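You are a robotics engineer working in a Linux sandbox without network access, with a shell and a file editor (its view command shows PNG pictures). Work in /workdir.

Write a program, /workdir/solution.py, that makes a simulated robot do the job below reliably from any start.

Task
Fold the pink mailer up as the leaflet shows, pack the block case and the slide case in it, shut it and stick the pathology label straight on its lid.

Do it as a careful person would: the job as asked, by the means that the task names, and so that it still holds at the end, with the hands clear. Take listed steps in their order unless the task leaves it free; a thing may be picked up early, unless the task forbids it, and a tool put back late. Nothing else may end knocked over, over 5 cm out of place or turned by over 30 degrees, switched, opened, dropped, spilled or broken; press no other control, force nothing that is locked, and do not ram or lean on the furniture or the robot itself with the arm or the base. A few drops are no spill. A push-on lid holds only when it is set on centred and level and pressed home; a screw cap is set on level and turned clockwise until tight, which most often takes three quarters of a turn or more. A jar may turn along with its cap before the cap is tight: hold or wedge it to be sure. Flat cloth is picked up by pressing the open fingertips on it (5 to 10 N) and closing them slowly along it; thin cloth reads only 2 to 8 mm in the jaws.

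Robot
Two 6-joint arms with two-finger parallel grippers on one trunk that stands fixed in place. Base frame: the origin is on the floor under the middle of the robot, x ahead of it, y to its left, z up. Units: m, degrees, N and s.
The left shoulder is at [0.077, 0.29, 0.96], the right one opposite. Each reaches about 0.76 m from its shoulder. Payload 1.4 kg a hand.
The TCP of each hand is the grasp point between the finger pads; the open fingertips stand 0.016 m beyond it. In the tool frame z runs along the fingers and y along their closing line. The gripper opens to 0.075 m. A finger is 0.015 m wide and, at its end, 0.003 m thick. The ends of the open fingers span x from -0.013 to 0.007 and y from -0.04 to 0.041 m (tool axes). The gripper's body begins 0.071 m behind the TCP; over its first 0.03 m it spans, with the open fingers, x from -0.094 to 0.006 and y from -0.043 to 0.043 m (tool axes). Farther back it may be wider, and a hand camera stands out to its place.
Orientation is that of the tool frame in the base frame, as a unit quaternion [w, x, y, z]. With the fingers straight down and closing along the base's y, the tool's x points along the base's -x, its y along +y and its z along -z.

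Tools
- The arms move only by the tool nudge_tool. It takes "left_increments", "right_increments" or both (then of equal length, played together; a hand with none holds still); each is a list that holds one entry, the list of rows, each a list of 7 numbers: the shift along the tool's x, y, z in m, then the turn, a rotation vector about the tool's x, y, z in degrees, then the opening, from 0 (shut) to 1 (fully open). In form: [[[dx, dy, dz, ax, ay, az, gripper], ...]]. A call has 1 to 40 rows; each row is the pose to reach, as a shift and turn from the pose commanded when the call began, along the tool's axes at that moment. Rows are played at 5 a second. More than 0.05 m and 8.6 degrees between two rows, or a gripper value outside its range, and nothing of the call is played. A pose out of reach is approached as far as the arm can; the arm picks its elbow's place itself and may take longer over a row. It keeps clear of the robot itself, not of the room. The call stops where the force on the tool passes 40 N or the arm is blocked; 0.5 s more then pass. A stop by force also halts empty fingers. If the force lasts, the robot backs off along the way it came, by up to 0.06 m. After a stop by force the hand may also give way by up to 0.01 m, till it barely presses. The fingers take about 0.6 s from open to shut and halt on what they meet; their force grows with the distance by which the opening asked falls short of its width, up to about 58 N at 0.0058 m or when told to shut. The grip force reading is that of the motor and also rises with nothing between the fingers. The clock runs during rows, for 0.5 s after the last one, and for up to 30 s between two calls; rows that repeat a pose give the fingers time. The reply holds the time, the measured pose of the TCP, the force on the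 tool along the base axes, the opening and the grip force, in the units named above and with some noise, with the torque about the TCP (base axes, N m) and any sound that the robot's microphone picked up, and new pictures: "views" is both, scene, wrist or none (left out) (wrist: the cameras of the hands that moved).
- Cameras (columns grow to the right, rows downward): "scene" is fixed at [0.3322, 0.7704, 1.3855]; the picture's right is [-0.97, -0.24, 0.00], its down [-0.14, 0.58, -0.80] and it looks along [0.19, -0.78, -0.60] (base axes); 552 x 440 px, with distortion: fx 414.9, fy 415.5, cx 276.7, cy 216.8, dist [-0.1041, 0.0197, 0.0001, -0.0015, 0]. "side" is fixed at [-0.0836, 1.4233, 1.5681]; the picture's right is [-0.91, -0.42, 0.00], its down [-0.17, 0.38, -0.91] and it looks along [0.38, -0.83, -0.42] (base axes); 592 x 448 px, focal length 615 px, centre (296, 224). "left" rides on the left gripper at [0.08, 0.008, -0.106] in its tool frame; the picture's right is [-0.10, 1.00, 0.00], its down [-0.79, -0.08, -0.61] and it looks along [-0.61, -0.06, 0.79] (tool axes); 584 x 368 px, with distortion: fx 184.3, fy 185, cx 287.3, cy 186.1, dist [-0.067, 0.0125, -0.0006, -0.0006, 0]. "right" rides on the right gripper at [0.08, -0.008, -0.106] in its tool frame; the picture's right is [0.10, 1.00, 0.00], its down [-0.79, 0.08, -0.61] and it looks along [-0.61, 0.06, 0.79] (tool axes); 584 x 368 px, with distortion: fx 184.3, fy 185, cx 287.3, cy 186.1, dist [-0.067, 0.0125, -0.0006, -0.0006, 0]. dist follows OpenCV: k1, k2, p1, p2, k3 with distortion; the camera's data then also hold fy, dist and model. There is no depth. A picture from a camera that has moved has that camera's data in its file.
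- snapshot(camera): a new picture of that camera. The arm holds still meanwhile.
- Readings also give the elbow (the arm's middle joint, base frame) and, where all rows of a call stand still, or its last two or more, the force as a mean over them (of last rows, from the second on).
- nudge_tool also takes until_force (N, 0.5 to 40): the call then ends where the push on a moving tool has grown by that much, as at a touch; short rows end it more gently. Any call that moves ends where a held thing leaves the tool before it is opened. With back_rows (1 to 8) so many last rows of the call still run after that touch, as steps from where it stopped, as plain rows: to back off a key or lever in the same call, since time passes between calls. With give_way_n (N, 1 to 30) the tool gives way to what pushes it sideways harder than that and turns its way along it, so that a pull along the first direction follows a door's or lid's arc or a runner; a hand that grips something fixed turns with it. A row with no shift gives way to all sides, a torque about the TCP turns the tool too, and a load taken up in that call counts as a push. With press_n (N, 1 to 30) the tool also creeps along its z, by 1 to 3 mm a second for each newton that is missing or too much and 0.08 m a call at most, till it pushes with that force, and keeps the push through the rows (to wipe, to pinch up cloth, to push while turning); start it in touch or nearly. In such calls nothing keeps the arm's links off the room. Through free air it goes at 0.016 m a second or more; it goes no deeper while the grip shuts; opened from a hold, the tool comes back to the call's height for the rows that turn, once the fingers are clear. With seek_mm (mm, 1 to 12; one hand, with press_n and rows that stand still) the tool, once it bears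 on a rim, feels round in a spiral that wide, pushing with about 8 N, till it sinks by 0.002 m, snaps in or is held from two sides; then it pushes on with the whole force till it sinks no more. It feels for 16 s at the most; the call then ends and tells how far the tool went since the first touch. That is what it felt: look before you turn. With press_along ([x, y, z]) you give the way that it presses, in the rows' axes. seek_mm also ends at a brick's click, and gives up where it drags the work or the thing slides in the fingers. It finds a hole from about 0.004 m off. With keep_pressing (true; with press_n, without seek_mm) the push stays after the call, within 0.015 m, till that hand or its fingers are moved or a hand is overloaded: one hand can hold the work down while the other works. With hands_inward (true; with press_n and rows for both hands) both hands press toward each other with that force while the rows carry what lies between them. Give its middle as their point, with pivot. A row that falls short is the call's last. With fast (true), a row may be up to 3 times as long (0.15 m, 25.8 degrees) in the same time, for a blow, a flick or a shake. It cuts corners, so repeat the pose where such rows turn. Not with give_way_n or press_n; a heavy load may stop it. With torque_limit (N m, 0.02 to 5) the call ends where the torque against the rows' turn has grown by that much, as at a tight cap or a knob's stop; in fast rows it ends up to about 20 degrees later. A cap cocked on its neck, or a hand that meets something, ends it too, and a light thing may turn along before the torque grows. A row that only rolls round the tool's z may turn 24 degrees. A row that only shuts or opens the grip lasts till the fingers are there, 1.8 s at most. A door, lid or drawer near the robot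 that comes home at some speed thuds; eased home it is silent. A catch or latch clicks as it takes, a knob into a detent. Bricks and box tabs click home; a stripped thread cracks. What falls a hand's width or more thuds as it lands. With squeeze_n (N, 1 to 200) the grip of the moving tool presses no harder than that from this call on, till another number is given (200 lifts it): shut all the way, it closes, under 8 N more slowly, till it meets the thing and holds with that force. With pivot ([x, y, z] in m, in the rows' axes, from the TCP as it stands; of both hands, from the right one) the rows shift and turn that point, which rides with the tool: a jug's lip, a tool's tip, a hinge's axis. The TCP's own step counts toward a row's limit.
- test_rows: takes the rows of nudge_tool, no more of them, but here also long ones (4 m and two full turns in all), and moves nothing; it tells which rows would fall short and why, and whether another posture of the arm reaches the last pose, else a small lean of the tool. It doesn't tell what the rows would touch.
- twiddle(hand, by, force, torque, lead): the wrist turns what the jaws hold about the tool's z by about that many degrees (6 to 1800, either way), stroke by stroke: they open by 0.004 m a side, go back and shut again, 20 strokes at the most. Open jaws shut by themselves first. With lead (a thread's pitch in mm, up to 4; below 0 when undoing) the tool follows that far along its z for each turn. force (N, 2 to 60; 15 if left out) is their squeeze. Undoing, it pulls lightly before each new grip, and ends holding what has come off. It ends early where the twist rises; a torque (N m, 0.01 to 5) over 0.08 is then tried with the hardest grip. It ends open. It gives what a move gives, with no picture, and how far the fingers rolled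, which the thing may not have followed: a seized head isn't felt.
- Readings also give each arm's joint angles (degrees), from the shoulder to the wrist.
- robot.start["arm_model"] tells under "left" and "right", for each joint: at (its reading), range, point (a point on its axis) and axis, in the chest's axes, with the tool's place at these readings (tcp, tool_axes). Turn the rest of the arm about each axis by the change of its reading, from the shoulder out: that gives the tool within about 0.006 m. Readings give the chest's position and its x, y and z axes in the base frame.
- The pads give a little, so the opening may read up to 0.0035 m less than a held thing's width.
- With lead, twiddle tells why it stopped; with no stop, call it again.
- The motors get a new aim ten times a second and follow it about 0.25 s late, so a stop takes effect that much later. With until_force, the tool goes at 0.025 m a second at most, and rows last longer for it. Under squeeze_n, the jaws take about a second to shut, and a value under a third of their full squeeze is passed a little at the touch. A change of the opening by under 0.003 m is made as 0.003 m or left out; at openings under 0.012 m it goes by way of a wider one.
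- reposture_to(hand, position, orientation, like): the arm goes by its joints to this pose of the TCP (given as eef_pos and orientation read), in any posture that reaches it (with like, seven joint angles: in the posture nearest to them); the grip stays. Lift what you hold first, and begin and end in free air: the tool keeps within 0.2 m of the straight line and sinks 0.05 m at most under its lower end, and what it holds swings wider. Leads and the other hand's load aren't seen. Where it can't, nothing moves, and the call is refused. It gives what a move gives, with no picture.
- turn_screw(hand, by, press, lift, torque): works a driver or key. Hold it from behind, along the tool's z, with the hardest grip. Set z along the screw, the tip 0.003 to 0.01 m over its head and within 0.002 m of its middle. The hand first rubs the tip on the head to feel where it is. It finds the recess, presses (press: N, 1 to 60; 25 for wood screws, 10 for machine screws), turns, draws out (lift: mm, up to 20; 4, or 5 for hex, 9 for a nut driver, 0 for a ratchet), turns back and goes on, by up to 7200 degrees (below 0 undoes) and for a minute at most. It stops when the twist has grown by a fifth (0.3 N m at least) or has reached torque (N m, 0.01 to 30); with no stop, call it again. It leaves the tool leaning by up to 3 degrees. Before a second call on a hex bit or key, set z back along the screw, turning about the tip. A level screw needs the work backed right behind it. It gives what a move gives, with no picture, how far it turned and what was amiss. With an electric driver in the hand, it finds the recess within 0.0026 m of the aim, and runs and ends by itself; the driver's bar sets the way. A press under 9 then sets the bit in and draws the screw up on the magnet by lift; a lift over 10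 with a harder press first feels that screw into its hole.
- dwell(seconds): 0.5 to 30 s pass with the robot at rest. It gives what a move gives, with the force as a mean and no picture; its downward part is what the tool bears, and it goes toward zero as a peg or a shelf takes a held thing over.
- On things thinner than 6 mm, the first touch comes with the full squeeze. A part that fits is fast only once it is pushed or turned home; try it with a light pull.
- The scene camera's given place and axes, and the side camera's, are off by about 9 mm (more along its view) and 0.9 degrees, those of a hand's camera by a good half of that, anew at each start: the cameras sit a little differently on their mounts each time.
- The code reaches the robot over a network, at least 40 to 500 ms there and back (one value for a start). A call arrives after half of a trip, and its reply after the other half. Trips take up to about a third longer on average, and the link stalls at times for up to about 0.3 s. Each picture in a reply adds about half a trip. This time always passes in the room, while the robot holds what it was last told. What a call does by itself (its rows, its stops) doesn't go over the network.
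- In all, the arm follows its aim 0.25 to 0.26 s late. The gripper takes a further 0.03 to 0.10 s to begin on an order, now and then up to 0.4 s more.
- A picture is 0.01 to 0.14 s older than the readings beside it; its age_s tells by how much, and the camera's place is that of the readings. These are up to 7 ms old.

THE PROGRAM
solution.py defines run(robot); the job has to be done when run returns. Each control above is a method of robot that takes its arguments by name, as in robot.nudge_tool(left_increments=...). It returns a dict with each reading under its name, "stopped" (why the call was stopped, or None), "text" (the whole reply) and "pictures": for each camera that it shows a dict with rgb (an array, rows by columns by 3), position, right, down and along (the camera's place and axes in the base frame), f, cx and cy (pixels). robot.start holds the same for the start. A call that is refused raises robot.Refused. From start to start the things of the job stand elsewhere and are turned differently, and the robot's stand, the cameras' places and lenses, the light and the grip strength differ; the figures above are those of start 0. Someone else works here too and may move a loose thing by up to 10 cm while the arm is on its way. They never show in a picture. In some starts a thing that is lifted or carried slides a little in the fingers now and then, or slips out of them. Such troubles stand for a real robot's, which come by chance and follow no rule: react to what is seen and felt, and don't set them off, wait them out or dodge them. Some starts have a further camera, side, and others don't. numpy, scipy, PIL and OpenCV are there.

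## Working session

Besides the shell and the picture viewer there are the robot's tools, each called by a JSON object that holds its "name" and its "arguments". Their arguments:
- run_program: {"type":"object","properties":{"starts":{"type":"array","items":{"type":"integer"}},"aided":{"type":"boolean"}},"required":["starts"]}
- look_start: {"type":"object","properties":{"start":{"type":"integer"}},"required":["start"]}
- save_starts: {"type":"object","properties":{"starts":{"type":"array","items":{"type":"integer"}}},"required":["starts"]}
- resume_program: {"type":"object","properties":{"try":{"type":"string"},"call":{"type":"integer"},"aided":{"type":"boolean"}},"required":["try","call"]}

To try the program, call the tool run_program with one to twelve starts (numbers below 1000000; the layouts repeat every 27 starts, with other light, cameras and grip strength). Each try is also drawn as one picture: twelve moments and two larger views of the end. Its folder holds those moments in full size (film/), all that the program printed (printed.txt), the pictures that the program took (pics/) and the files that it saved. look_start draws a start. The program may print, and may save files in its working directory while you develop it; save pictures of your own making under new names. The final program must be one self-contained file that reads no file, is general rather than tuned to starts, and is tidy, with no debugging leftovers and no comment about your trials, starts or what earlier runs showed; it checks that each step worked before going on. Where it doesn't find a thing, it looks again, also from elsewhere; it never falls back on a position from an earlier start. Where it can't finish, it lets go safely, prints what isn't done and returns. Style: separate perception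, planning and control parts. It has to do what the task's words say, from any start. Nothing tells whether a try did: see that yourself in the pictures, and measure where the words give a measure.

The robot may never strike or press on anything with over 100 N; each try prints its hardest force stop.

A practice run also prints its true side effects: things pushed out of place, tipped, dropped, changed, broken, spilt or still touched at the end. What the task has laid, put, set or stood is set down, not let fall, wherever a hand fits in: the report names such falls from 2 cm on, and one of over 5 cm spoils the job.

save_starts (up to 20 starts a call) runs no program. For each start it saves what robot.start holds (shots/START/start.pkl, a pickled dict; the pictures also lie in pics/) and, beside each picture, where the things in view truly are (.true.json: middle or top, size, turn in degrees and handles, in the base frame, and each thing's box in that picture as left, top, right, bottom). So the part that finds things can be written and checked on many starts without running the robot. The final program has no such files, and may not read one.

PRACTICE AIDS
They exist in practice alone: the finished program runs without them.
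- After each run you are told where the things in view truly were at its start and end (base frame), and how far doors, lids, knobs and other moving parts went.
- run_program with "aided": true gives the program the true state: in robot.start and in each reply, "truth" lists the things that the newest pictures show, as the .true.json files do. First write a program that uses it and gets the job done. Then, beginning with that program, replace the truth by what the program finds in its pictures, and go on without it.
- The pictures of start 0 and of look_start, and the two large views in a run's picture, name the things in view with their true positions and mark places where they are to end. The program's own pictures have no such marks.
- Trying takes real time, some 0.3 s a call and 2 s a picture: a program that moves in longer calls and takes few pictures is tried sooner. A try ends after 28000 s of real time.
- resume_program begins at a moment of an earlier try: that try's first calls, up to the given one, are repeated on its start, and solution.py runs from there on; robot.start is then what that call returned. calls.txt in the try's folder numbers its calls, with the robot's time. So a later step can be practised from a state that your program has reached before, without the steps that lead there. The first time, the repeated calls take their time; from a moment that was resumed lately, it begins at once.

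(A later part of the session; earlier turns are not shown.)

```bash
cd /workdir; cat src/g_job.py
```

```text
# ----------------------------------------------------------------------------------------------
# The job
# ----------------------------------------------------------------------------------------------

# How often a step of some kind may be tried, where that is not six times.
MOST_TRIES = {'sliding': 14, 'bending': 10, 'making': 4}


class Job(Skills):
    def __init__(self, robot):
        super().__init__(robot)
        self.done = set()
        self.tries = Counter()

    def is_placed(self, shift, swing):
        place, target = place_of(self.mailer), working_place(self.table, self.mailer)
        room, best = working_room(self.table, self.mailer, [place, target])
        return np.linalg.norm((place - target)[:2]) < shift and abs(wrap(place[2] - SQUARE)) < swing and room >= min(0, best - 6)

    def slide(self, force=4.0):
        """Drag the blank toward its working place under the shut fingers of both hands."""
        for hand, arm in self.arms.items():
            if arm.force.any():
                self.let_up(hand)
        start = self.mailer.place
        stop = next_stop(self.table, self.mailer, working_place(self.table, self.mailer))
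        end, rows = self.planner.stroke(self.table, self.mailer, stop)
        self.make_way('left', rows[0]['left'])
        for hand, tool in rows[0].items():
            self.travel(hand, shifted(tool, 25 * Z), 0.0)
        if not self.glance() or max(apart(start, self.mailer.place)) > 12:
            return self.look('left')
        self.arms.move(**{hand: [Way(tool, step=7), Way(force=-force * Z, rows=2)] for hand, tool in rows[0].items()})
        for hand in HANDS:
            self.eyes.note_touch(hand)
        self.arms.move(**{hand: [Way(after[hand], force=force * (0.6 * unit((after[hand] - before[hand])[:3, 3]) - Z), rows=1)
                                 for before, after in zip(rows, rows[1:])] for hand in HANDS})
        self.arms.move(**{hand: [Way(arm.tool, force=-force * Z, rows=1), Way(force=NO_FORCE, rows=2),
                                 Way(shifted(arm.tool, 45 * Z))] for hand, arm in self.arms.items()})
        self.mailer = Mailer(end, self.mailer.angles)
        if not self.glance():
            self.look('left')

    def start_ear(self, hand, wall):
        """Bend a flat ear up from the table, far enough for a finger to get behind it later."""
        sign, name, (flip, angle) = SIDES[hand], f'{hand} {wall} ear', (1, 56) if wall == 'back' else (-1, 44)
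        rotations = [aim(back, -sign * tilt) for back, tilt in LIFT_LEANS]
        if wall == 'back' and self.tries[f'bending the {name} up'] % 2 == 0:
            rotations.insert(0, turn(Z, -15 * sign) @ aim(0, -26 * sign))
        swings = [Swing(self.mailer, name, (128.3 * sign, 76 * flip), rotation, LIFT_GAP, (-25 * sign, 40 * flip)) for rotation in rotations]
        swing = self.hold_floor(OTHER[hand], 28, {swing: swing.catching(6, angle) for swing in swings})
        self.rise(hand, self.catch(hand, swing, 6, angle), 22)
        self.look(hand, {name: 18})

    def start_front(self, hand='left'):
        """Get a finger under the front wall where its bent ear leaves a gap, and bend the wall up."""
        sign = SIDES[hand]
        swing = Swing(self.mailer, 'front', (103 * sign, -111.5), aim(15, 0, 90 * sign), 70.0, (60 * sign, 22))
        self.hold_floor(OTHER[hand], 28, {swing: swing.catching(6, 62, f'{hand} front ear')})
        self.rise(hand, self.catch(hand, swing, 5.5, 62), 30)
        self.look(hand, {'front': 25})

    def push_front(self, angle, seconds, hand='left'):
        sign = SIDES[hand]
        swings = [Swing(self.mailer, 'front', (60 * sign, -114.5), aim(back, -10 * sign, 90 * sign)) for back in (15, 5)]
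        self.push_over(hand, swings, partial(self.hold_floor, OTHER[hand], 28), 15, angle, seconds)

    def front_ear_scene(self, hand, wall, angle, lean, spin, gap=0.0, slant=0):
        sign, name = SIDES[hand], f'{hand} front ear'
        mailer = self.mailer.folded({'front': wall, name: angle})
        way = self.pinch_way(mailer, name, ((109 + slant / 3) * sign, slant / 5 - 99),
                             aim(lean, 0, sign * (spin - 90)) @ turn(Y, -slant))
        return Scene(way._replace(gap=gap), mailer, (name, 'front'))

    def straighten_ear(self, hand):
        """Pinch a bent front ear and bend it back, or it would jam on the side wall's blank."""
        wall, ear = self.mailer.angles['front'], self.mailer.angles[f'{hand} front ear']
        scene = partial(self.front_ear_scene, hand)
        lean, flip = self.hold_floor(OTHER[hand], 28, {
            (lean, flip): [scene(wall, ear, lean, ear + flip, 36), scene(88, -26, 2, flip - 26)]
            for lean, flip in product(np.clip(90 - wall, 0, (30, 22)), (180, 0))})
        around = scene(wall, ear, lean, ear + flip, 36).way
        self.travel(hand, backed_off(around.tool, 35), around.gap, then=[
            around, scene(90 - lean, ear, lean, ear + flip, 10).way._replace(rows=4), Way(gap=0.0, rows=1), Way(rows=1)])
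        self.check_pinch(hand)
        bent = scene(88, -26, 2, flip - 26).way
        self.arms.move(**{hand: [scene(88, ear / 2, 2, ear / 2 + flip).way._replace(force=self.turned(3 * Y)),
                                 bent._replace(force=self.turned(2 * Y))]})
        self.rise(hand, [Way(shifted(bent.tool, self.turned(-15 * Y)), 45.0, NO_FORCE, rows=3)], 40)
        self.look(hand, {'front': max(wall, 48), f'{hand} front ear': -3})

    def set_front_ear(self, hand):
        """Pinch an ear of the standing front wall and turn it in, far enough for it to stay square."""
        start = self.mailer.angles[f'{hand} front ear']

        def scene(slant, angle, spin=None, gap=0.0):
            return self.front_ear_scene(hand, 86 - slant / 3, angle, 4 + slant / 3, spin or angle, gap, slant)

        slant, spin = self.hold_floor(OTHER[hand], 16, {
            (slant, spin): [scene(slant, 162), scene(slant, start, spin, 36), scene(slant, 90), scene(slant, 130)]
            for slant, spin in product((0, 10, 20), np.maximum(start, (30, 45)))}, enough=8)
        around, inward = scene(slant, start, spin, 38).way, self.turned(SIDES[hand] * (start - spin) / 45 * X)
        self.travel(hand, backed_off(around.tool, 35), around.gap, then=[
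            around, *(scene(slant, start + share * (spin - start), spin, 17 * (1 - share)).way._replace(force=share * inward, rows=2)
                      for share in (0, 0.5, 1)), Way(rows=1)])
        self.check_pinch(hand)
        self.arms.move(**{hand: [scene(slant, angle).way for angle in np.linspace(spin, 162, 10)[1:]]})
        self.arms.wait(5)
        ways = [scene(slant, angle).way for angle in np.linspace(162, 92, 6)[1:]]
        self.rise(hand, [*ways, Way(gap=22.0, rows=1), Way(rows=1)], 35)
        self.look(hand, {f'{hand} front ear': 94})

    def set_back_ear(self, hand):
        """Fold an ear of the lying back wall over, far enough for it to stay square."""
        sign = SIDES[hand]
        swings = [Swing(self.mailer, f'{hand} back ear', (128.3 * sign, 80), aim(back, -sign * inward, sign * spin))
                  for back, inward, spin in ((15, 15, 0), (15, 25, 0), (30, 25, 45), (35, 30, 90))]
        self.push_over(hand, swings, partial(self.hold_floor, OTHER[hand], 20), 13, 166, 3)

    def square_front(self, hand):
        """Push the front wall upright: while it leans out, its ears stand too high for a side wall to lock over them."""
        sign = SIDES[hand]
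        swings = [(Swing(self.mailer, 'front', (50 * sign, -114.5), aim(back, -inward * sign, spin * sign)),)
                  for spin, inward, back in product((90, 45), (10, 25), (15, 5))]
        swing, = self.planner.choose(swings, lambda swing: self.planner.trial(
            hand, [swing.scene(swing.rolling(angle, 14, load=0.5), angle) for angle in (93, 58)]), enough=10)
        outside = Way(swing.rolling(58, 14).tool, 0.0, NO_FORCE, 10)
        self.travel(hand, backed_off(outside.tool, 35), 0.0, then=[outside, swing.rolling(93, 14, load=0.5), Way(rows=2)])
        self.rise(hand, [outside])

    def raise_back(self, hand='left'):
        """Pinch a back ear and turn the back wall up by it, as far as the wrist allows.

        Returns whether the wall stands; the hand then keeps hold of it."""
        sign, name = SIDES[hand], f'{hand} back ear'
        start, ear = self.mailer.angles['back'], self.mailer.angles[name]

        def scene(wall, lean, gap=0.0):
            swung = np.interp(wall, (start, start + 30), (ear, 76)) if start > 15 else ear
            mailer = self.mailer.folded({'back': wall, name: swung})
            rotation = turn(X, wall) @ aim(lean - start, sign * (swung - 90))
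            force = -np.interp(wall, (0, 50, 85), (3, 7, 11)) * Z
            way = self.pinch_way(mailer, name, (113 * sign, 91), rotation, NO_FORCE if gap else force)
            return Scene(way._replace(gap=gap), mailer, (name,))

        if not self.arms[OTHER[hand]].force.any() or start < 15:
            works = {None: [scene(86, start - 30)]}
            if self.mailer.angles[f'{OTHER[hand]} outer'] > 14:
                self.hold_wall(OTHER[hand], works)
            else:
                self.hold_down(OTHER[hand], [(-102 * sign, 10)], 24, works, (15, 25))
                self.square_front(hand)
        lean, end = self.planner.choose(
            [(lean, min(86, start + 64 - lean)) for lean in (-14, -8, -3, 2, 8, 14, 20)],
            lambda lean, end: (room + min(room, 5) * (end >= 86) for room in
                               self.planner.trial(hand, (scene(start, lean, 34), scene(end, lean)))), enough=11 + 5 * (start > 15))
        around, arm, away = scene(start, lean, 34).way, self.arms[hand], self.turned((0, -30, 40))
        if apart(arm.goal, around.tool)[0] < 25:
            self.arms.move(**{hand: [around]})
        else:
            self.travel(hand, shifted(around.tool, away), around.gap, then=[around])
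        self.arms.settle(hand)
        self.arms.move(**{hand: [Way(gap=0.0, rows=1), Way(rows=1)]})
        if arm.width > THINNEST and apart(arm.tool, arm.goal)[0] < 10:
            with suppress(Failure):
                self.arms.move(**{hand: [scene(wall, lean).way for wall in np.linspace(start, end, 9)]})
        if not arm.force.any() or arm.width < THINNEST:
            self.let_go(hand, around.gap, away)
            self.look(hand, {'back': start, name: ear})
            return False
        if end < 86:
            self.arms.wait(3)
            self.arms.move(**{hand: [*(scene(wall, lean).way for wall in np.linspace(end, rest_angle(end), 4)),
                                     Way(force=NO_FORCE, rows=1), Way(gap=around.gap, rows=1), Way(rows=1)]})
        self.mailer = scene(end if end >= 86 else rest_angle(end), lean).mailer
        return end >= 86

    def start_side(self, hand):
        """Bend a side wall up from the table while the other hand holds the box."""
        sign, holder = SIDES[hand], apply(inverse(self.mailer.place) @ self.arms[OTHER[hand]].goal, TIP)
        swings = [(Swing(self.mailer, f'{hand} outer', (215 * sign, -10), aim(back, -sign * tilt), LIFT_GAP, holder[:2]),)
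                  for back, tilt in LIFT_LEANS]
        swing, = self.planner.choose(swings, lambda swing: self.planner.trial(hand, swing.catching(5, 54, f'{hand} inner')))
        self.rise(hand, self.catch(hand, swing, 4.5, 54))
        self.look(hand, {swing.name: 18, f'{hand} top': 3})

    def roll_over(self, hand):
        """Raise a side wall and roll its inner half down over the ears, between the two fingers.

        Returns whether it went all the way."""
        sign, arm = SIDES[hand], self.arms[hand]
        outer, top, inner = (f'{hand} {part}' for part in ('outer', 'top', 'inner'))
        start, bent = min(self.mailer.angles[outer], 90), min(self.mailer.angles[top] + self.mailer.angles[inner], 140)

        def scene(wall, over, lean, load=1.0):
            mailer = self.mailer.folded({outer: wall, top: over / 2, inner: over / 2})
            frames, early, straddling = mailer.frames(), wall + over < 75, over > 64
            tilt = np.interp(over, (45, 65, 85, 105, 125), (15, 25, 20, 10, 0))
            gap = np.interp(over, (65, 85, 105, 125, 145, 162, 178), (64, 60, 53, 43, 31, 20, 10))
            gap = gap if straddling else np.interp(wall + over, (45, 125), (10, 62))
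            rotation = aim(lean * np.interp(wall, (30, 80), (0.3, 1)), -sign * (tilt + 0.8 * (90 - wall) * straddling))
            point = apply(frames[inner], (sign * (215 if early else 198), -6, -1.25))
            tool = reaching(self.turned(rotation), point, np.array([7, sign * (gap / 2 + 1.25), -1 if early else 16]))
            push = frames[outer][:3, 2] * (wall - start) / 50 if straddling and wall < 90 else frames[inner][:3, 2]
            force = load * crease_moment(top) / (48 if straddling or wall >= 90 else 115) * push
            return Scene(Way(tool, gap, force, 8), mailer, (outer, top, inner, f'{hand} front ear', f'{hand} back ear'))

        path = [(start, bent)] + [(wall, max(bent, over)) for wall, over in ((32, 16), (45, 22), (62, 28), (78, 36), (90, 45))
                                  if wall > min(start + 5, 89)]
        rolling = [(90, over) for over in (65, 85, 105, 125, 145, 162, 178) if over > bent]

        def behind(lean, back):
            way, mailer, touched = scene(start, bent, lean)
            tool = backed_off(shifted(way.tool, self.turned((sign * (6 if 64 < bent < 140 else 13), 0, 0))), back)
            return Scene(Way(tool, way.gap, NO_FORCE, 10), mailer, touched)

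        lean, = self.planner.choose([(30,), (26,), (36,), (20,), (42,)], lambda lean: self.planner.trial(
            hand, [*(scene(*point, lean) for point in (path + rolling)[::-1]), behind(lean, 35)]), enough=8)
        self.travel(hand, *behind(lean, 35).way[:2], then=[behind(lean, 0).way, scene(start, bent, lean, 0.3).way])
        for part in (path[1:], rolling[:-4], rolling[-4:-2], rolling[-2:]):
            self.arms.move(**{hand: [Way(), *(scene(*point, lean).way for point in part)]})
            if arm.tool[2, 3] - arm.goal[2, 3] > 20:
                return False
        return True

    def lock_side(self, hand, clicks):
        """Squeeze a rolled wall lightly near its foot and slide the pads down it, until its tab clicks into the slot."""
        arm, floor = self.arms[hand], self.mailer.place[2, 3]
        top = shifted(arm.tool, (floor + 24 - apply(arm.tool, TIP)[2]) * Z)
        down, squeeze = unit(top[:3, 2] - Z), 12
        for _ in range(4):
            if self.arms.clicks > clicks or arm.width < 4:
                break
            self.arms.move(**{hand: [Way(arm.tool, force=NO_FORCE, rows=2), Way(gap=16.0, rows=1), Way(top, step=8)]})
            self.arms.jaws(hand, 0.0, 3, squeeze_n=squeeze)
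            grip = arm.grip
            for depth in (3, 8, 13, 19) if grip < 28 else ():
                if self.arms.clicks > clicks or apply(arm.tool, TIP)[2] < floor + 8 or np.linalg.norm(arm.felt) > 33:
< truncated lines 239-431 >
...and)
        self.arms.move(**{hand: [scene(angle, slant, end).way for angle in np.linspace(start, end, 8)[1:]]})
        self.arms.wait(3)
        rest = rest_angle(end) + 4
        ways = [scene(angle, slant, end, rest).way for angle in np.linspace(end, rest, 4)[1:]]
        self.arms.move(hold=0, **{hand: [*ways, Way(gap=24.0, rows=1), Way(rows=1), Way(backed_off(ways[-1].tool, 45))]})
        self.look(hand, {'tuck': rest})

    def set_wing(self, hand):
        """Fold a wing of the lid so far that it stays leaning inward, where it will bear the tuck flap."""
        sign = SIDES[hand]
        if self.arms[hand].force.any():
            self.let_go(hand, 26, 45 * Z)
        swings = [Swing(self.mailer, f'{hand} wing', (126.5 * sign, 178), turn(Z, sign * heading) @ aim(pitch, 0, spin * sign), sway=8)
                  for heading, pitch, spin in product((50, 40), (60, 50, 70), (90, 0))]
        self.push_over(hand, swings, partial(self.hold_wall, OTHER[hand]), 20, 170, 4, load=0.7, beyond=7)

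    def lid_scene(self, rotation, lid, tuck, distance, gap, force):
        """One fingertip on the tuck flap, so far from its crease, or else the other one on the lid."""
        mailer = self.mailer.folded({'lid': lid, 'tuck': tuck})
        point = mailer.point('tuck' if distance > 0 else 'lid', 0, 214 + distance, 0)
        tool = reaching(self.turned(rotation), point, np.array([7, -np.sign(distance * rotation[1, 1]) * gap / 2, 19]))
        return Scene(Way(tool, gap, self.turned(force), 7), mailer, ('tuck', 'lid', 'front'))

    def tuck_in(self, hand, rotation, fork=42.0):
        """Fold the tuck flap against the wings with the front fingertip, push the open jaws over the
        wedge that flap and lid then make, and lead the flap in behind the front wall."""
        arm, start, rest = self.arms[hand], self.mailer.angles['lid'], self.mailer.angles['tuck']

        def folding(tuck, distance, load):
            load = min(load, np.interp(tuck - rest, (4, 12, 22, 33), (1, 2.5, 4, 4.7)))
            lid = max(start, 0) + np.interp(load, (1, 2.5, 4, 4.7), (4, 8, 11, 13.5)) if load else start
            force = turn(X, lid + min(tuck / 2 - 45, 6)) @ (0, 0, -load)
            distance -= 4 * (rest > 65 and tuck < 100)
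            return self.lid_scene(rotation, lid, tuck, distance, np.interp(tuck, (85, 105), (66, 48)), force).way

        def leading(lid):
            pitch = max(lid - 40, 0)
            depth = fork * cos(lid - pitch) / sin(115) - 2.5
            return self.lid_scene(turn(X, pitch) @ rotation, lid, 115, depth, fork, turn(X, lid) @ (0, -2, -7)).way

        if start > 38:
            raise Failure('the lid is too far down for the tuck flap to pass the front wall')
        first, wedged = folding(rest, 43, 0), max(start, 0) + 16
        seen = self.approach(hand, shifted(first.tool, self.turned((0, 8, 22))), first.gap)
        behind = (seen.point('tuck', 0, 260) - self.mailer.point('tuck', 0, 260)) @ self.turned(Y)
        self.mailer = Mailer(shifted(self.mailer.place, self.turned(np.clip(behind, -8, 8) * Y)), self.mailer.angles)
        path = [folding(rest, 43, 0)] + [folding(max(rest + 4, tuck), distance, load) for tuck, distance, load in (
            (52, 45, 1), (60, 47, 2.5), (70, 48, 4), (81, 48, 4.2), (92, 47, 4.2), (104, 45, 4.7), (115, 44, 4.7))]
        for ways, lid, tuck in ((path[:6], wedged - 6, 90), ([*path[6:], leading(wedged), leading(wedged + 6)], wedged + 6, 115)):
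            self.follow(hand, ways)
            self.look(OTHER[hand], {'lid': lid, 'tuck': tuck})
            if self.mailer.angles['tuck'] < tuck - 20:
                raise Failure('the tuck flap has slipped from the finger')
        lagging = (leading(68) for _ in range(3) if arm.lag[2] > 5)
        self.follow(hand, chain(map(leading, np.linspace(wedged + 13, 68, 6)), lagging), Z)
        self.mailer = Mailer(shifted(self.mailer.place, arm.lag * (1, 1, 0)), self.mailer.angles)

    def shut_lid(self, hand):
        """Tuck the flap in and press the lid home with the rear fingertip."""
        sign, arm, start = SIDES[hand], self.arms[hand], self.mailer.angles['lid']

        def pressing(rotation, lid, pitch, gap, force):
            return self.lid_scene(turn(X, pitch) @ rotation, lid, 95, -38, gap, -force * Z)

        self.withdraw()
        rotation, = self.planner.choose([(aim(0, -sign * inward, 90 * sign),) for inward in (25, 35, 15, 45)], lambda rotation: (
            self.planner.trial(hand, [self.lid_scene(rotation, start, 25, 60, 66, NO_FORCE), pressing(rotation, 68, 28, 42, 7)])))
        presses = [(75, 5, 66, 4), (83, 8, 68, 5), (90, 10, 68, 8), (90, 10, 68, 15)]
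        if start > 59 and self.mailer.angles['tuck'] > 80:
            first = pressing(rotation, start, 5, 66, 0).way
            self.travel(hand, shifted(first.tool, 25 * Z), first.gap, then=[first])
        else:
            self.tuck_in(hand, rotation)
            presses = [(69, 16, 43, 4), (71, 4, 50, 4), *presses]
        for point in presses:
            self.arms.move(**{hand: [pressing(rotation, *point).way]})
            if apply(arm.tool, TIP)[2] < self.mailer.place[2, 3] + RIM - 18:
                raise Failure('the finger has slipped off the lid')
            if arm.lag[2] > 14:
                raise Failure('the lid does not go down')
        self.arms.wait(8)
        self.let_up(hand)
        self.rise(hand, [], 40)
        self.look(hand, {'lid': 91, 'tuck': 89})

    def take_label(self, hand='right'):
        """Pinch the label's overhanging end and peel it off the feeder."""
        hold = reaching(aim(60, 0, 90), (0, 13 - SIZES['label'][1] / 2, 0))
        label = self.hover('label', lambda place: place @ shifted(backed_off(hold, 45), 20 * Z), 30.0)
        self.planner.obstacles.pop('label', None)
        around = label @ shifted(hold, (0, -2, -4))
        self.arms.move(**{hand: [Way(backed_off(around, 35), step=10), Way(around, step=8)]})
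        self.arms.settle(hand)
        self.arms.move(**{hand: [Way(label @ hold, rows=2)]})
        self.arms.jaws(hand, 0.0, 3)
        self.arms.move(**{hand: [Way(label @ shifted(hold, (0, -back, up)), step=6)
                                 for back, up in ((2, 12), (12, 30), (35, 55), (50, 80))]})
        if fit_thing(self.eyes.take(hand), 'label', label).support < CLEARLY + 0.1:
            self.done.add('label taken')

    def on_lid(self, rotation, y, z=0, with_point=TIP):
        """The pose that brings a point of the tool over the middle line of the label's place."""
        return self.mailer.place @ reaching(rotation, np.r_[PLACES['label'], RIM] + (0, y, z), with_point)

    def presser(self, hand, beside):
        """A way to hold the fingers that press on the label."""
        def trial(rotation):
            yield self.planner.room(Stance(self.arms[hand], self.on_lid(rotation, 12), 0.0, -6 * Z), self.mailer, beside, ('lid',))

        return self.planner.choose([(aim(back, inward, -spin),) for back, inward, spin in
                                    product((0, -12, 12), (35, 45, 25), (0, 45, 90))], trial)[0]

    def lay_label(self, hand='right'):
        """Set the label's far end on the lid, roll the rest down, and let go while the other hand presses it."""
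        other, pitch, free, half = OTHER[hand], 55, 74, SIZES['label'][1] / 2
        droop = 90 - pitch + 6

        def held(slope, gap=0.0):
            reach, rotation = free * np.interp(slope, (0, droop), (0.985, 1)), aim(pitch, 0, 90)
            return self.on_lid(rotation, half - reach * cos(slope), reach * sin(slope), TIP - np.sign(rotation[2, 1]) * gap / 2 * Y)

        self.park(other)
        self.travel(hand, shifted(held(droop), 55 * Z), 0.0)
        if not self.glance():
            self.look(other)
        self.travel(hand, shifted(held(droop), 55 * Z), 0.0, then=[Way(shifted(held(droop), 22 * Z), step=8)])
        self.arms.settle(hand)
        hanging = shifted(self.on_lid(turn(X, -droop), half, 0, half * Y), self.arms[hand].tool[:3, 3] - held(droop)[:3, 3])
        seen = self.find_label(other, hanging, 8)
        wanted, found = (flat_pose(*apply(place, half * Y)[:2], yaw_of(place), 0) for place in (hanging, seen))
        correction = wanted @ inverse(found)
        rotation = self.presser(other, Stance(self.arms[hand], held(3)))
        self.arms.move(**{hand: [Way(shifted(correction @ held(droop), 10 * Z), step=6)]})
        self.arms.settle(hand)
        self.done.add('label laid')
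        self.arms.move(**{hand: [Way(correction @ held(slope), step=4) for slope in (droop, droop - 8, 25, 18, 12, 7, 3)]})
        self.travel(other, self.on_lid(rotation, 22, 25), 0.0, then=[Way(self.on_lid(rotation, 22), step=7), Way(force=-6 * Z, rows=2)])
        self.arms.move(**{hand: [Way(correction @ held(3, 12), 12.0, rows=3)] + [
            Way(shifted(correction @ held(3, 12), self.turned(shift)), step=step)
            for shift, step in (((0, -20, 0), 4), ((0, -40, 20), 6), ((90, -40, 40), 20))]})
        self.let_up(other)

    def press_label(self, hand='left'):
        """Dab the label down from end to end, and see how it lies."""
        self.park(OTHER[hand])
        rotation = self.presser(hand, None)
        self.approach(hand, self.on_lid(rotation, 34, 30), 0.0)
        for y in (34, 17, 0, -17, -34):
            self.arms.move(**{hand: [Way(self.on_lid(rotation, y, 16)), Way(self.on_lid(rotation, y), step=6), Way(force=-6 * Z, rows=2),
                                     Way(rows=2), Way(force=NO_FORCE, rows=1), Way(self.on_lid(rotation, y, 22))]})
        self.look(hand)
        wanted = self.on_lid(np.eye(3), 0, 0, np.zeros(3))
        offset, slant = apart(self.find_label(hand, wanted, 1), wanted)
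        self.done.add('label pressed')
        if offset > 15 or slant > 7:
            print(f'The label lies {offset:.0f} mm and {slant:.0f} degrees off its place.')

    def find_label(self, hand, place, tilt):
        """The label's pose near an expected one."""
        tools = [viewpoint(facing(hand, *view), place[:3, 3], distance) for distance, view in product((240, 290), LABEL_VIEWS)]
        for _ in self.visit(hand, tools, ousting=False):
            seen = fit_thing(self.eyes.take(hand), 'label', place, tilt)
            if seen.support > CLEARLY:
                return seen.place
        raise Failure('the label is not where it should be')

    def steps(self):
        """The steps that are still needed, in order: what each does, how, and the creases that it moves."""
        angles, done = self.mailer.angles, self.done
        if 'right side' not in done:
            if angles['back'] < 10 and not self.is_placed(*((16, 5) if angles['left front ear'] < 9 > angles['front'] else (24, 7))):
                yield 'sliding the blank into place', self.slide, []
            if len(self.eyes.series) < 2:
                yield 'studying the blank', self.study, []
            for name in SIZES:
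                if name not in self.things:
                    yield f'finding the {name}', partial(self.spot, name), []
            if angles['front'] < 70:
                if angles['front'] < 16:
                    if angles['left front ear'] < 9:
                        yield 'bending a front ear up', partial(self.start_ear, 'left', 'front'), ['left front ear']
                    yield 'bending the front wall up', self.start_front, ['front']
                for hand in HANDS:
                    if angles[f'{hand} front ear'] > 6:
                        if angles['front'] < 36:
                            yield 'raising the front wall', partial(self.push_front, 92, 1), ['front']
                        yield f'straightening the {hand} front ear', partial(self.straighten_ear, hand), ['front', f'{hand} front ear']
                yield 'folding the front wall', partial(self.push_front, 150, 6), ['front']
            for hand in HANDS:
                front, back = f'{hand} front ear', f'{hand} back ear'
                if angles[front] < 78:
                    yield f'folding the {front}', partial(self.set_front_ear, hand), [front]
                if angles[back] < 10:
                    yield f'bending the {back} up', partial(self.start_ear, hand, 'back'), [back]
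                if angles[back] < 72:
                    yield f'folding the {back}', partial(self.set_back_ear, hand), [back]
            yield 'making the back and right walls', self.close_right, ['back', 'right outer', 'right top', 'right inner']
        if 'left side' not in done:
            yield 'making the left wall', self.close_left, ['left outer', 'left top', 'left inner']
        if angles['lid'] < 12 and not self.is_placed(*((35, 10) if angles['tuck'] < 30 else (55, 16))):
            yield 'sliding the box into place', self.shift_box, []
        for name in CASES:
            if name not in done:
                yield f'packing the {name}', partial(self.pack, name), []
        if angles['lid'] < 84:
            if angles['tuck'] < 30:
                yield 'folding the tuck flap', self.start_tuck, ['tuck']
            for hand in SIDES:
                wing = f'{hand} wing'
                if angles[wing] < (95 if angles['tuck'] < 62 and self.tries[f'folding the {wing}'] < 2 else 84):
                    yield f'folding the {wing}', partial(self.set_wing, hand), [wing]
            yield 'shutting the lid', partial(self.shut_lid, HANDS[self.tries['shutting the lid'] % 2]), ['lid', 'tuck']
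        for result, name, action in (('label taken', 'peeling the label off', self.take_label),
                                     ('label laid', 'laying the label on the lid', self.lay_label),
                                     ('label pressed', 'pressing the label down', self.press_label)):
            if result not in done:
                yield name, action, []

    def attempt(self, action, creases):
        """Do a step; if it goes wrong, let go and see how things stand."""
        try:
            for hand, arm in self.arms.items():
                if arm.adrift and not arm.force.any():
                    self.park(hand)
            action()
            self.planner.caution = 0
        except Failure:
            self.planner.caution += 7
            self.withdraw()
            self.look('left', {name: self.mailer.angles[name] for name in creases})

    def work(self):
        self.survey()
        while step := next(self.steps(), None):
            name, action, creases = step
            self.tries[name] += 1
            if self.tries[name] > MOST_TRIES.get(name.split()[0], 6):
                raise Failure(f'{name} did not work')
            self.attempt(action, creases)


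def run(robot):
    job = Job(robot)
    try:
        job.work()
    except (Failure, robot.Refused) as failure:
        left = [name for name, _, _ in job.steps()] if job.table else ['everything']
        print(f'Stopped: {failure}. Not done: {", ".join(left)}.')
    job.withdraw()
```

```bash
cd /workdir; sed -n 236,432p src/g_job.py
```

```text
            grip = arm.grip
            for depth in (3, 8, 13, 19) if grip < 28 else ():
                if self.arms.clicks > clicks or apply(arm.tool, TIP)[2] < floor + 8 or np.linalg.norm(arm.felt) > 33:
                    break
                self.arms.move(**{hand: [Way(shifted(top, depth * down), force=min(1.3 * grip, 30) * down, rows=3)]})
            squeeze = float(np.clip(squeeze + 0.6 * (21 - grip), 8, 22))
        self.arms.move(options={'squeeze_n': 200}, **{hand: [Way(arm.tool, 0.0, -16 * Z, rows=3)]})

    def press_side(self, hand):
        """Press on the top of a rolled wall whose tab has entered the slot without locking."""
        sign = SIDES[hand]
        creases = {f'{hand} outer': 90, f'{hand} top': 80, f'{hand} inner': 100}
        self.mailer = self.mailer.folded(creases)
        tools = [(self.mailer.place @ reaching(aim(back, -sign * inward, spin), (80.5 * sign, -5, RIM)),)
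                 for back, inward, spin in product((10, 20), (10, 20), (90 * sign, 0))]
        tool, = self.planner.choose(tools, lambda tool: self.planner.trial(hand, [Scene(Way(tool, 0.0, -16 * Z), self.mailer, (*creases,))]))
        self.travel(hand, shifted(tool, 20 * Z), 0.0, then=[Way(tool, step=6), Way(force=-16 * Z, rows=5), Way(rows=2)])
        self.let_up(hand)

    def close_side(self, hand):
        """Make a side wall while the other hand holds the box.

        Without a click, the wall counts as locked only if it stays shut by itself again and again."""
        creases, clicks, stayed = [f'{hand} {part}' for part in ('outer', 'top', 'inner')], self.arms.clicks, 0
        for _ in range(9):
            if self.mailer.point(creases[2], 215 * SIDES[hand], 0)[2] - self.mailer.place[2, 3] < 18 and self.mailer.angles[creases[0]] < 45:
                self.start_side(hand)
                continue
            stayed = stayed + 1 if sum(self.mailer.angles[name] for name in creases) > 255 else 0
            with suppress(Failure):
                if stayed % 2:
                    self.press_side(hand)
                elif self.roll_over(hand):
                    self.lock_side(hand, clicks)
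            if self.arms.clicks > clicks or stayed == 4:
                break
            self.let_go(hand, STROKE)
            self.look(hand, dict(zip(creases, (50, 50, 20))))
        else:
            raise Failure(f'the {hand} side wall does not lock')
        self.done.add(f'{hand} side')
        self.mailer = self.mailer.folded({**dict(zip(creases, (90, 86, 94))), 'front': 89, 'back': 88,
                                          f'{hand} front ear': 90, f'{hand} back ear': 90})

    def close_right(self):
        """Hold the back wall up with the left hand while the right side is rolled over its ear."""
        if not any(self.raise_back() for _ in range(6)):
            raise Failure('the back wall does not come up')
        self.let_go('right', self.arms['right'].gap + 26 * (self.mailer.angles['right outer'] > 14))
        self.look('right', {'back': 86})
        if self.mailer.angles['back'] < 75:
            raise Failure('the back wall has slipped')
        self.close_side('right')
        self.let_go('left', 18, self.turned((-10, -25, 50)))
        self.look('left')

    def close_left(self):
        if not self.arms['right'].force.any():
            self.hold_wall('right', {None: []})
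        self.close_side('left')
        for hand in HANDS:
            away = -80 * self.arms[hand].goal[:3, 2]
            self.make_way(hand, self.retreat(hand, away))
            self.let_go(hand, 24, away)
        self.look('left', {'left outer': 90, 'right outer': 90})

    def shift_box(self, hand='left'):
        """Slide the box by its front wall to where both hands reach all around it."""
        arm, target = self.arms[hand], flat_pose(*working_place(self.table, self.mailer), self.mailer.place[2, 3])
        if self.arms[OTHER[hand]].force.any():
            self.withdraw()
        self.hold_wall(hand, {None: []})
        end = target @ inverse(self.mailer.place) @ arm.goal
        self.make_way(hand, end)
        self.arms.move(**{hand: [Way(force=-1 * Z, rows=2), Way(end, step=12)]})
        self.mailer = Mailer(target, self.mailer.angles)
        self.let_go(hand, 26, 45 * Z)
        self.look(hand)

    def home(self, name):
        return self.mailer.place @ pose(turn(Z, -90), (*PLACES[name], CARD))

    def plan_grip(self, hand, name, case):
        """The hand's way round a case, and the case's pose once the jaws have squared it."""
        def squared(skew, flip):
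            return foot @ pose(turn(Z, flip)) @ reaching(turn(Z, skew), CASE_GRIP, CASE_GRIP)

        def around(place, play, tilt, lean):
            return Way(place @ reaching(turn(Z, 90) @ aim(lean, tilt), CASE_GRIP, PAD), min(SIZES[name][1] + play, STROKE), step=10)

        def ways(skew, flip, *leans):
            return around(squared(skew, flip), 20 + abs(skew) / 2, *leans), around(self.home(name), 12, *leans)

        def trial(*option):
            for way, height in product(ways(*option), (0, 50)):
                yield self.planner.room(Stance(self.arms[hand], shifted(way.tool, height * Z), way.gap), self.mailer, None, ())

        foot = base_of(name, case)
        if self.room_round(name, case) < 16 and self.tries[f'packing the {name}'] < 3:
            raise NoRoom(f'the {name} lies too close to something')
        option = self.planner.choose(product((0, -15, 15, -30, 30), (0, 180), (0, 10), (30, 38, 24)), trial, enough=5)
        return ways(*option)[0], squared(*option[:2]) @ inverse(foot) @ case

    def room_round(self, name, case):
        """How far a case would lie from everything else."""
        self.planner.obstacles.pop(name, None)
        cloud = apply(case, block_cloud(SIZES[name]))
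        return min([self.mailer.distance(cloud), *self.planner.clearances(cloud)])

    def drag_free(self, hand, name):
        """Drag a case that cannot be taken where it lies, under the shut fingers, to a roomier and nearer place."""
        case = self.things[name]
        top = apply(case, SIZES[name][2] * Z)
        reach = top - shoulder(hand)
        shift = max((45 * turn(Z, heading) @ X for heading in range(0, 360, 20)), key=lambda shift: (
            min(self.room_round(name, shifted(case, shift)), 35) - 0.3 * np.linalg.norm(reach + shift)))
        tools = [(reaching(turn(Z, np.degrees(np.arctan2(-reach[0], reach[1]))) @ aim(lean, 0, 90), top),) for lean in (20, 32, 44, 56)]
        tool, = self.planner.choose(tools, lambda tool: self.planner.trial(
            hand, [Scene(Way(shifted(tool, share * shift), 0.0, NO_FORCE), self.mailer, ()) for share in (0, 1)]))
        self.travel(hand, backed_off(tool, 35), 0.0, then=[Way(tool, step=7), Way(force=-4 * Z, rows=2)])
        self.rise(hand, [Way(shifted(tool, shift), force=2.4 * unit(shift) - 4 * Z, step=8), Way(force=NO_FORCE, rows=2)], 50)
        self.spot(name)

    def pack(self, name, hand='right'):
        """Take a case by its long sides and set it down on the box's floor."""
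        arm = self.arms[hand]
        self.park(OTHER[hand])
        if name not in self.things and self.is_packed(hand, name):
            return self.done.add(name)
        try:
            case = self.hover(name, lambda place: shifted(self.plan_grip(hand, name, place)[0].tool, 45 * Z), STROKE)
        except NoRoom:
            return self.drag_free(hand, name)
        around, case = self.plan_grip(hand, name, case)
        self.arms.move(**{hand: [around._replace(tool=shifted(around.tool, 36 * Z)), Way(rows=1), around]})
        if arm.lag[2] > 12:
            self.rise(hand, [], 70)
            self.spot(name)
            return self.drag_free(hand, name)
        self.arms.settle(hand)
        self.arms.jaws(hand, 0.0, 3, squeeze_n=25)
        width, held = arm.width, inverse(arm.tool) @ case
        del self.things[name]
        try:
            self.check_hold(hand, name)
            self.arms.move(hold=0, **{hand: [Way(shifted(arm.tool, 50 * Z), step=14)]})
            self.check_hold(hand, name)
            target = self.home(name) @ inverse(base_of(name, case)) @ case @ inverse(held)
            self.travel(hand, shifted(target, self.turned((0, -25, 90))), 0.0, load=apply(held, block_cloud(SIZES[name])))
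            self.glance()
            self.check_hold(hand, name)
            seen = fit_thing(self.eyes.take(hand), name, arm.tool @ held)
            target = self.home(name) @ inverse(base_of(name, seen.place if seen.support > CLEARLY else arm.tool @ held)) @ arm.tool
            self.arms.move(**{hand: [Way(shifted(target, 70 * Z), step=12), Way(shifted(target, 10 * Z), step=12)]})
            self.check_hold(hand, name)
            self.arms.move(**{hand: [Way(target, step=5), Way(force=-2 * Z, rows=2)]})
        except Failure:
            if arm.width > 12:
                self.travel(hand, shifted(case @ inverse(held), 30 * Z), 0.0, then=[Way(case @ inverse(held), step=6)])
            raise
        finally:
            self.arms.jaws(hand, width + 12, 3, squeeze_n=200)
            self.arms.move(hold=0, **{hand: [Way(force=NO_FORCE, rows=1), Way(shifted(arm.goal, self.turned((0, -12, 85))), step=14)]})
        if self.is_packed(hand, name):
            self.done.add(name)

    def check_hold(self, hand, name):
        if self.arms[hand].width < 12:
            raise Failure(f'the {name} is not in the hand')

    def is_packed(self, hand, name):
        floor = self.mailer.point('floor', *PLACES[name], CARD)
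        views = [viewpoint(facing(hand, *view), floor, 290) for view in TOP_VIEWS]
        return any(lies_in(*self.eyes.take(hand), name, self.mailer) for _ in self.visit(hand, views))

    def start_tuck(self, hand='right'):
        """Pinch the tuck flap from the side and fold it, though not so far that it loses its spring."""
        sign, start = SIDES[hand], self.mailer.angles['tuck']

        def scene(angle, slant, end, rest=start, gap=0.0):
            strain = np.clip((angle - rest) / (end - rest), 0, 1)
            mailer = self.mailer.folded({'tuck': angle, 'lid': self.mailer.angles['lid'] - 9 * strain})
            frame = mailer.frames()['tuck']
            along = -sign * cos(slant) * X - sin(slant) * Y
            edge = sign * sin(slant) * X - cos(slant) * Y
            tool = reaching(np.column_stack([edge, np.cross(along, edge), along]), (54 * sign, 240, HALF_CARD), PAD)
            return Scene(Way(frame @ tool, gap, self.turned(3.3 * strain * Y), 8), mailer, ('tuck',))

        slant, end = self.hold_wall(OTHER[hand], {
            (slant, end): [scene(end, slant, end), scene(start, slant, end, gap=30)]
            for end, slant in product((88, 80, 72), (12, 22))})
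        around = scene(start, slant, end, gap=30).way
        self.travel(hand, backed_off(around.tool, 45), around.gap, then=[around])
        self.arms.settle(hand)
        self.arms.move(**{hand: [Way(gap=0.0, rows=1), Way(rows=1)]})
        self.check_pinch(hand)
        self.arms.move(**{hand: [scene(angle, slant, end).way for angle in np.linspace(start, end, 8)[1:]]})
```

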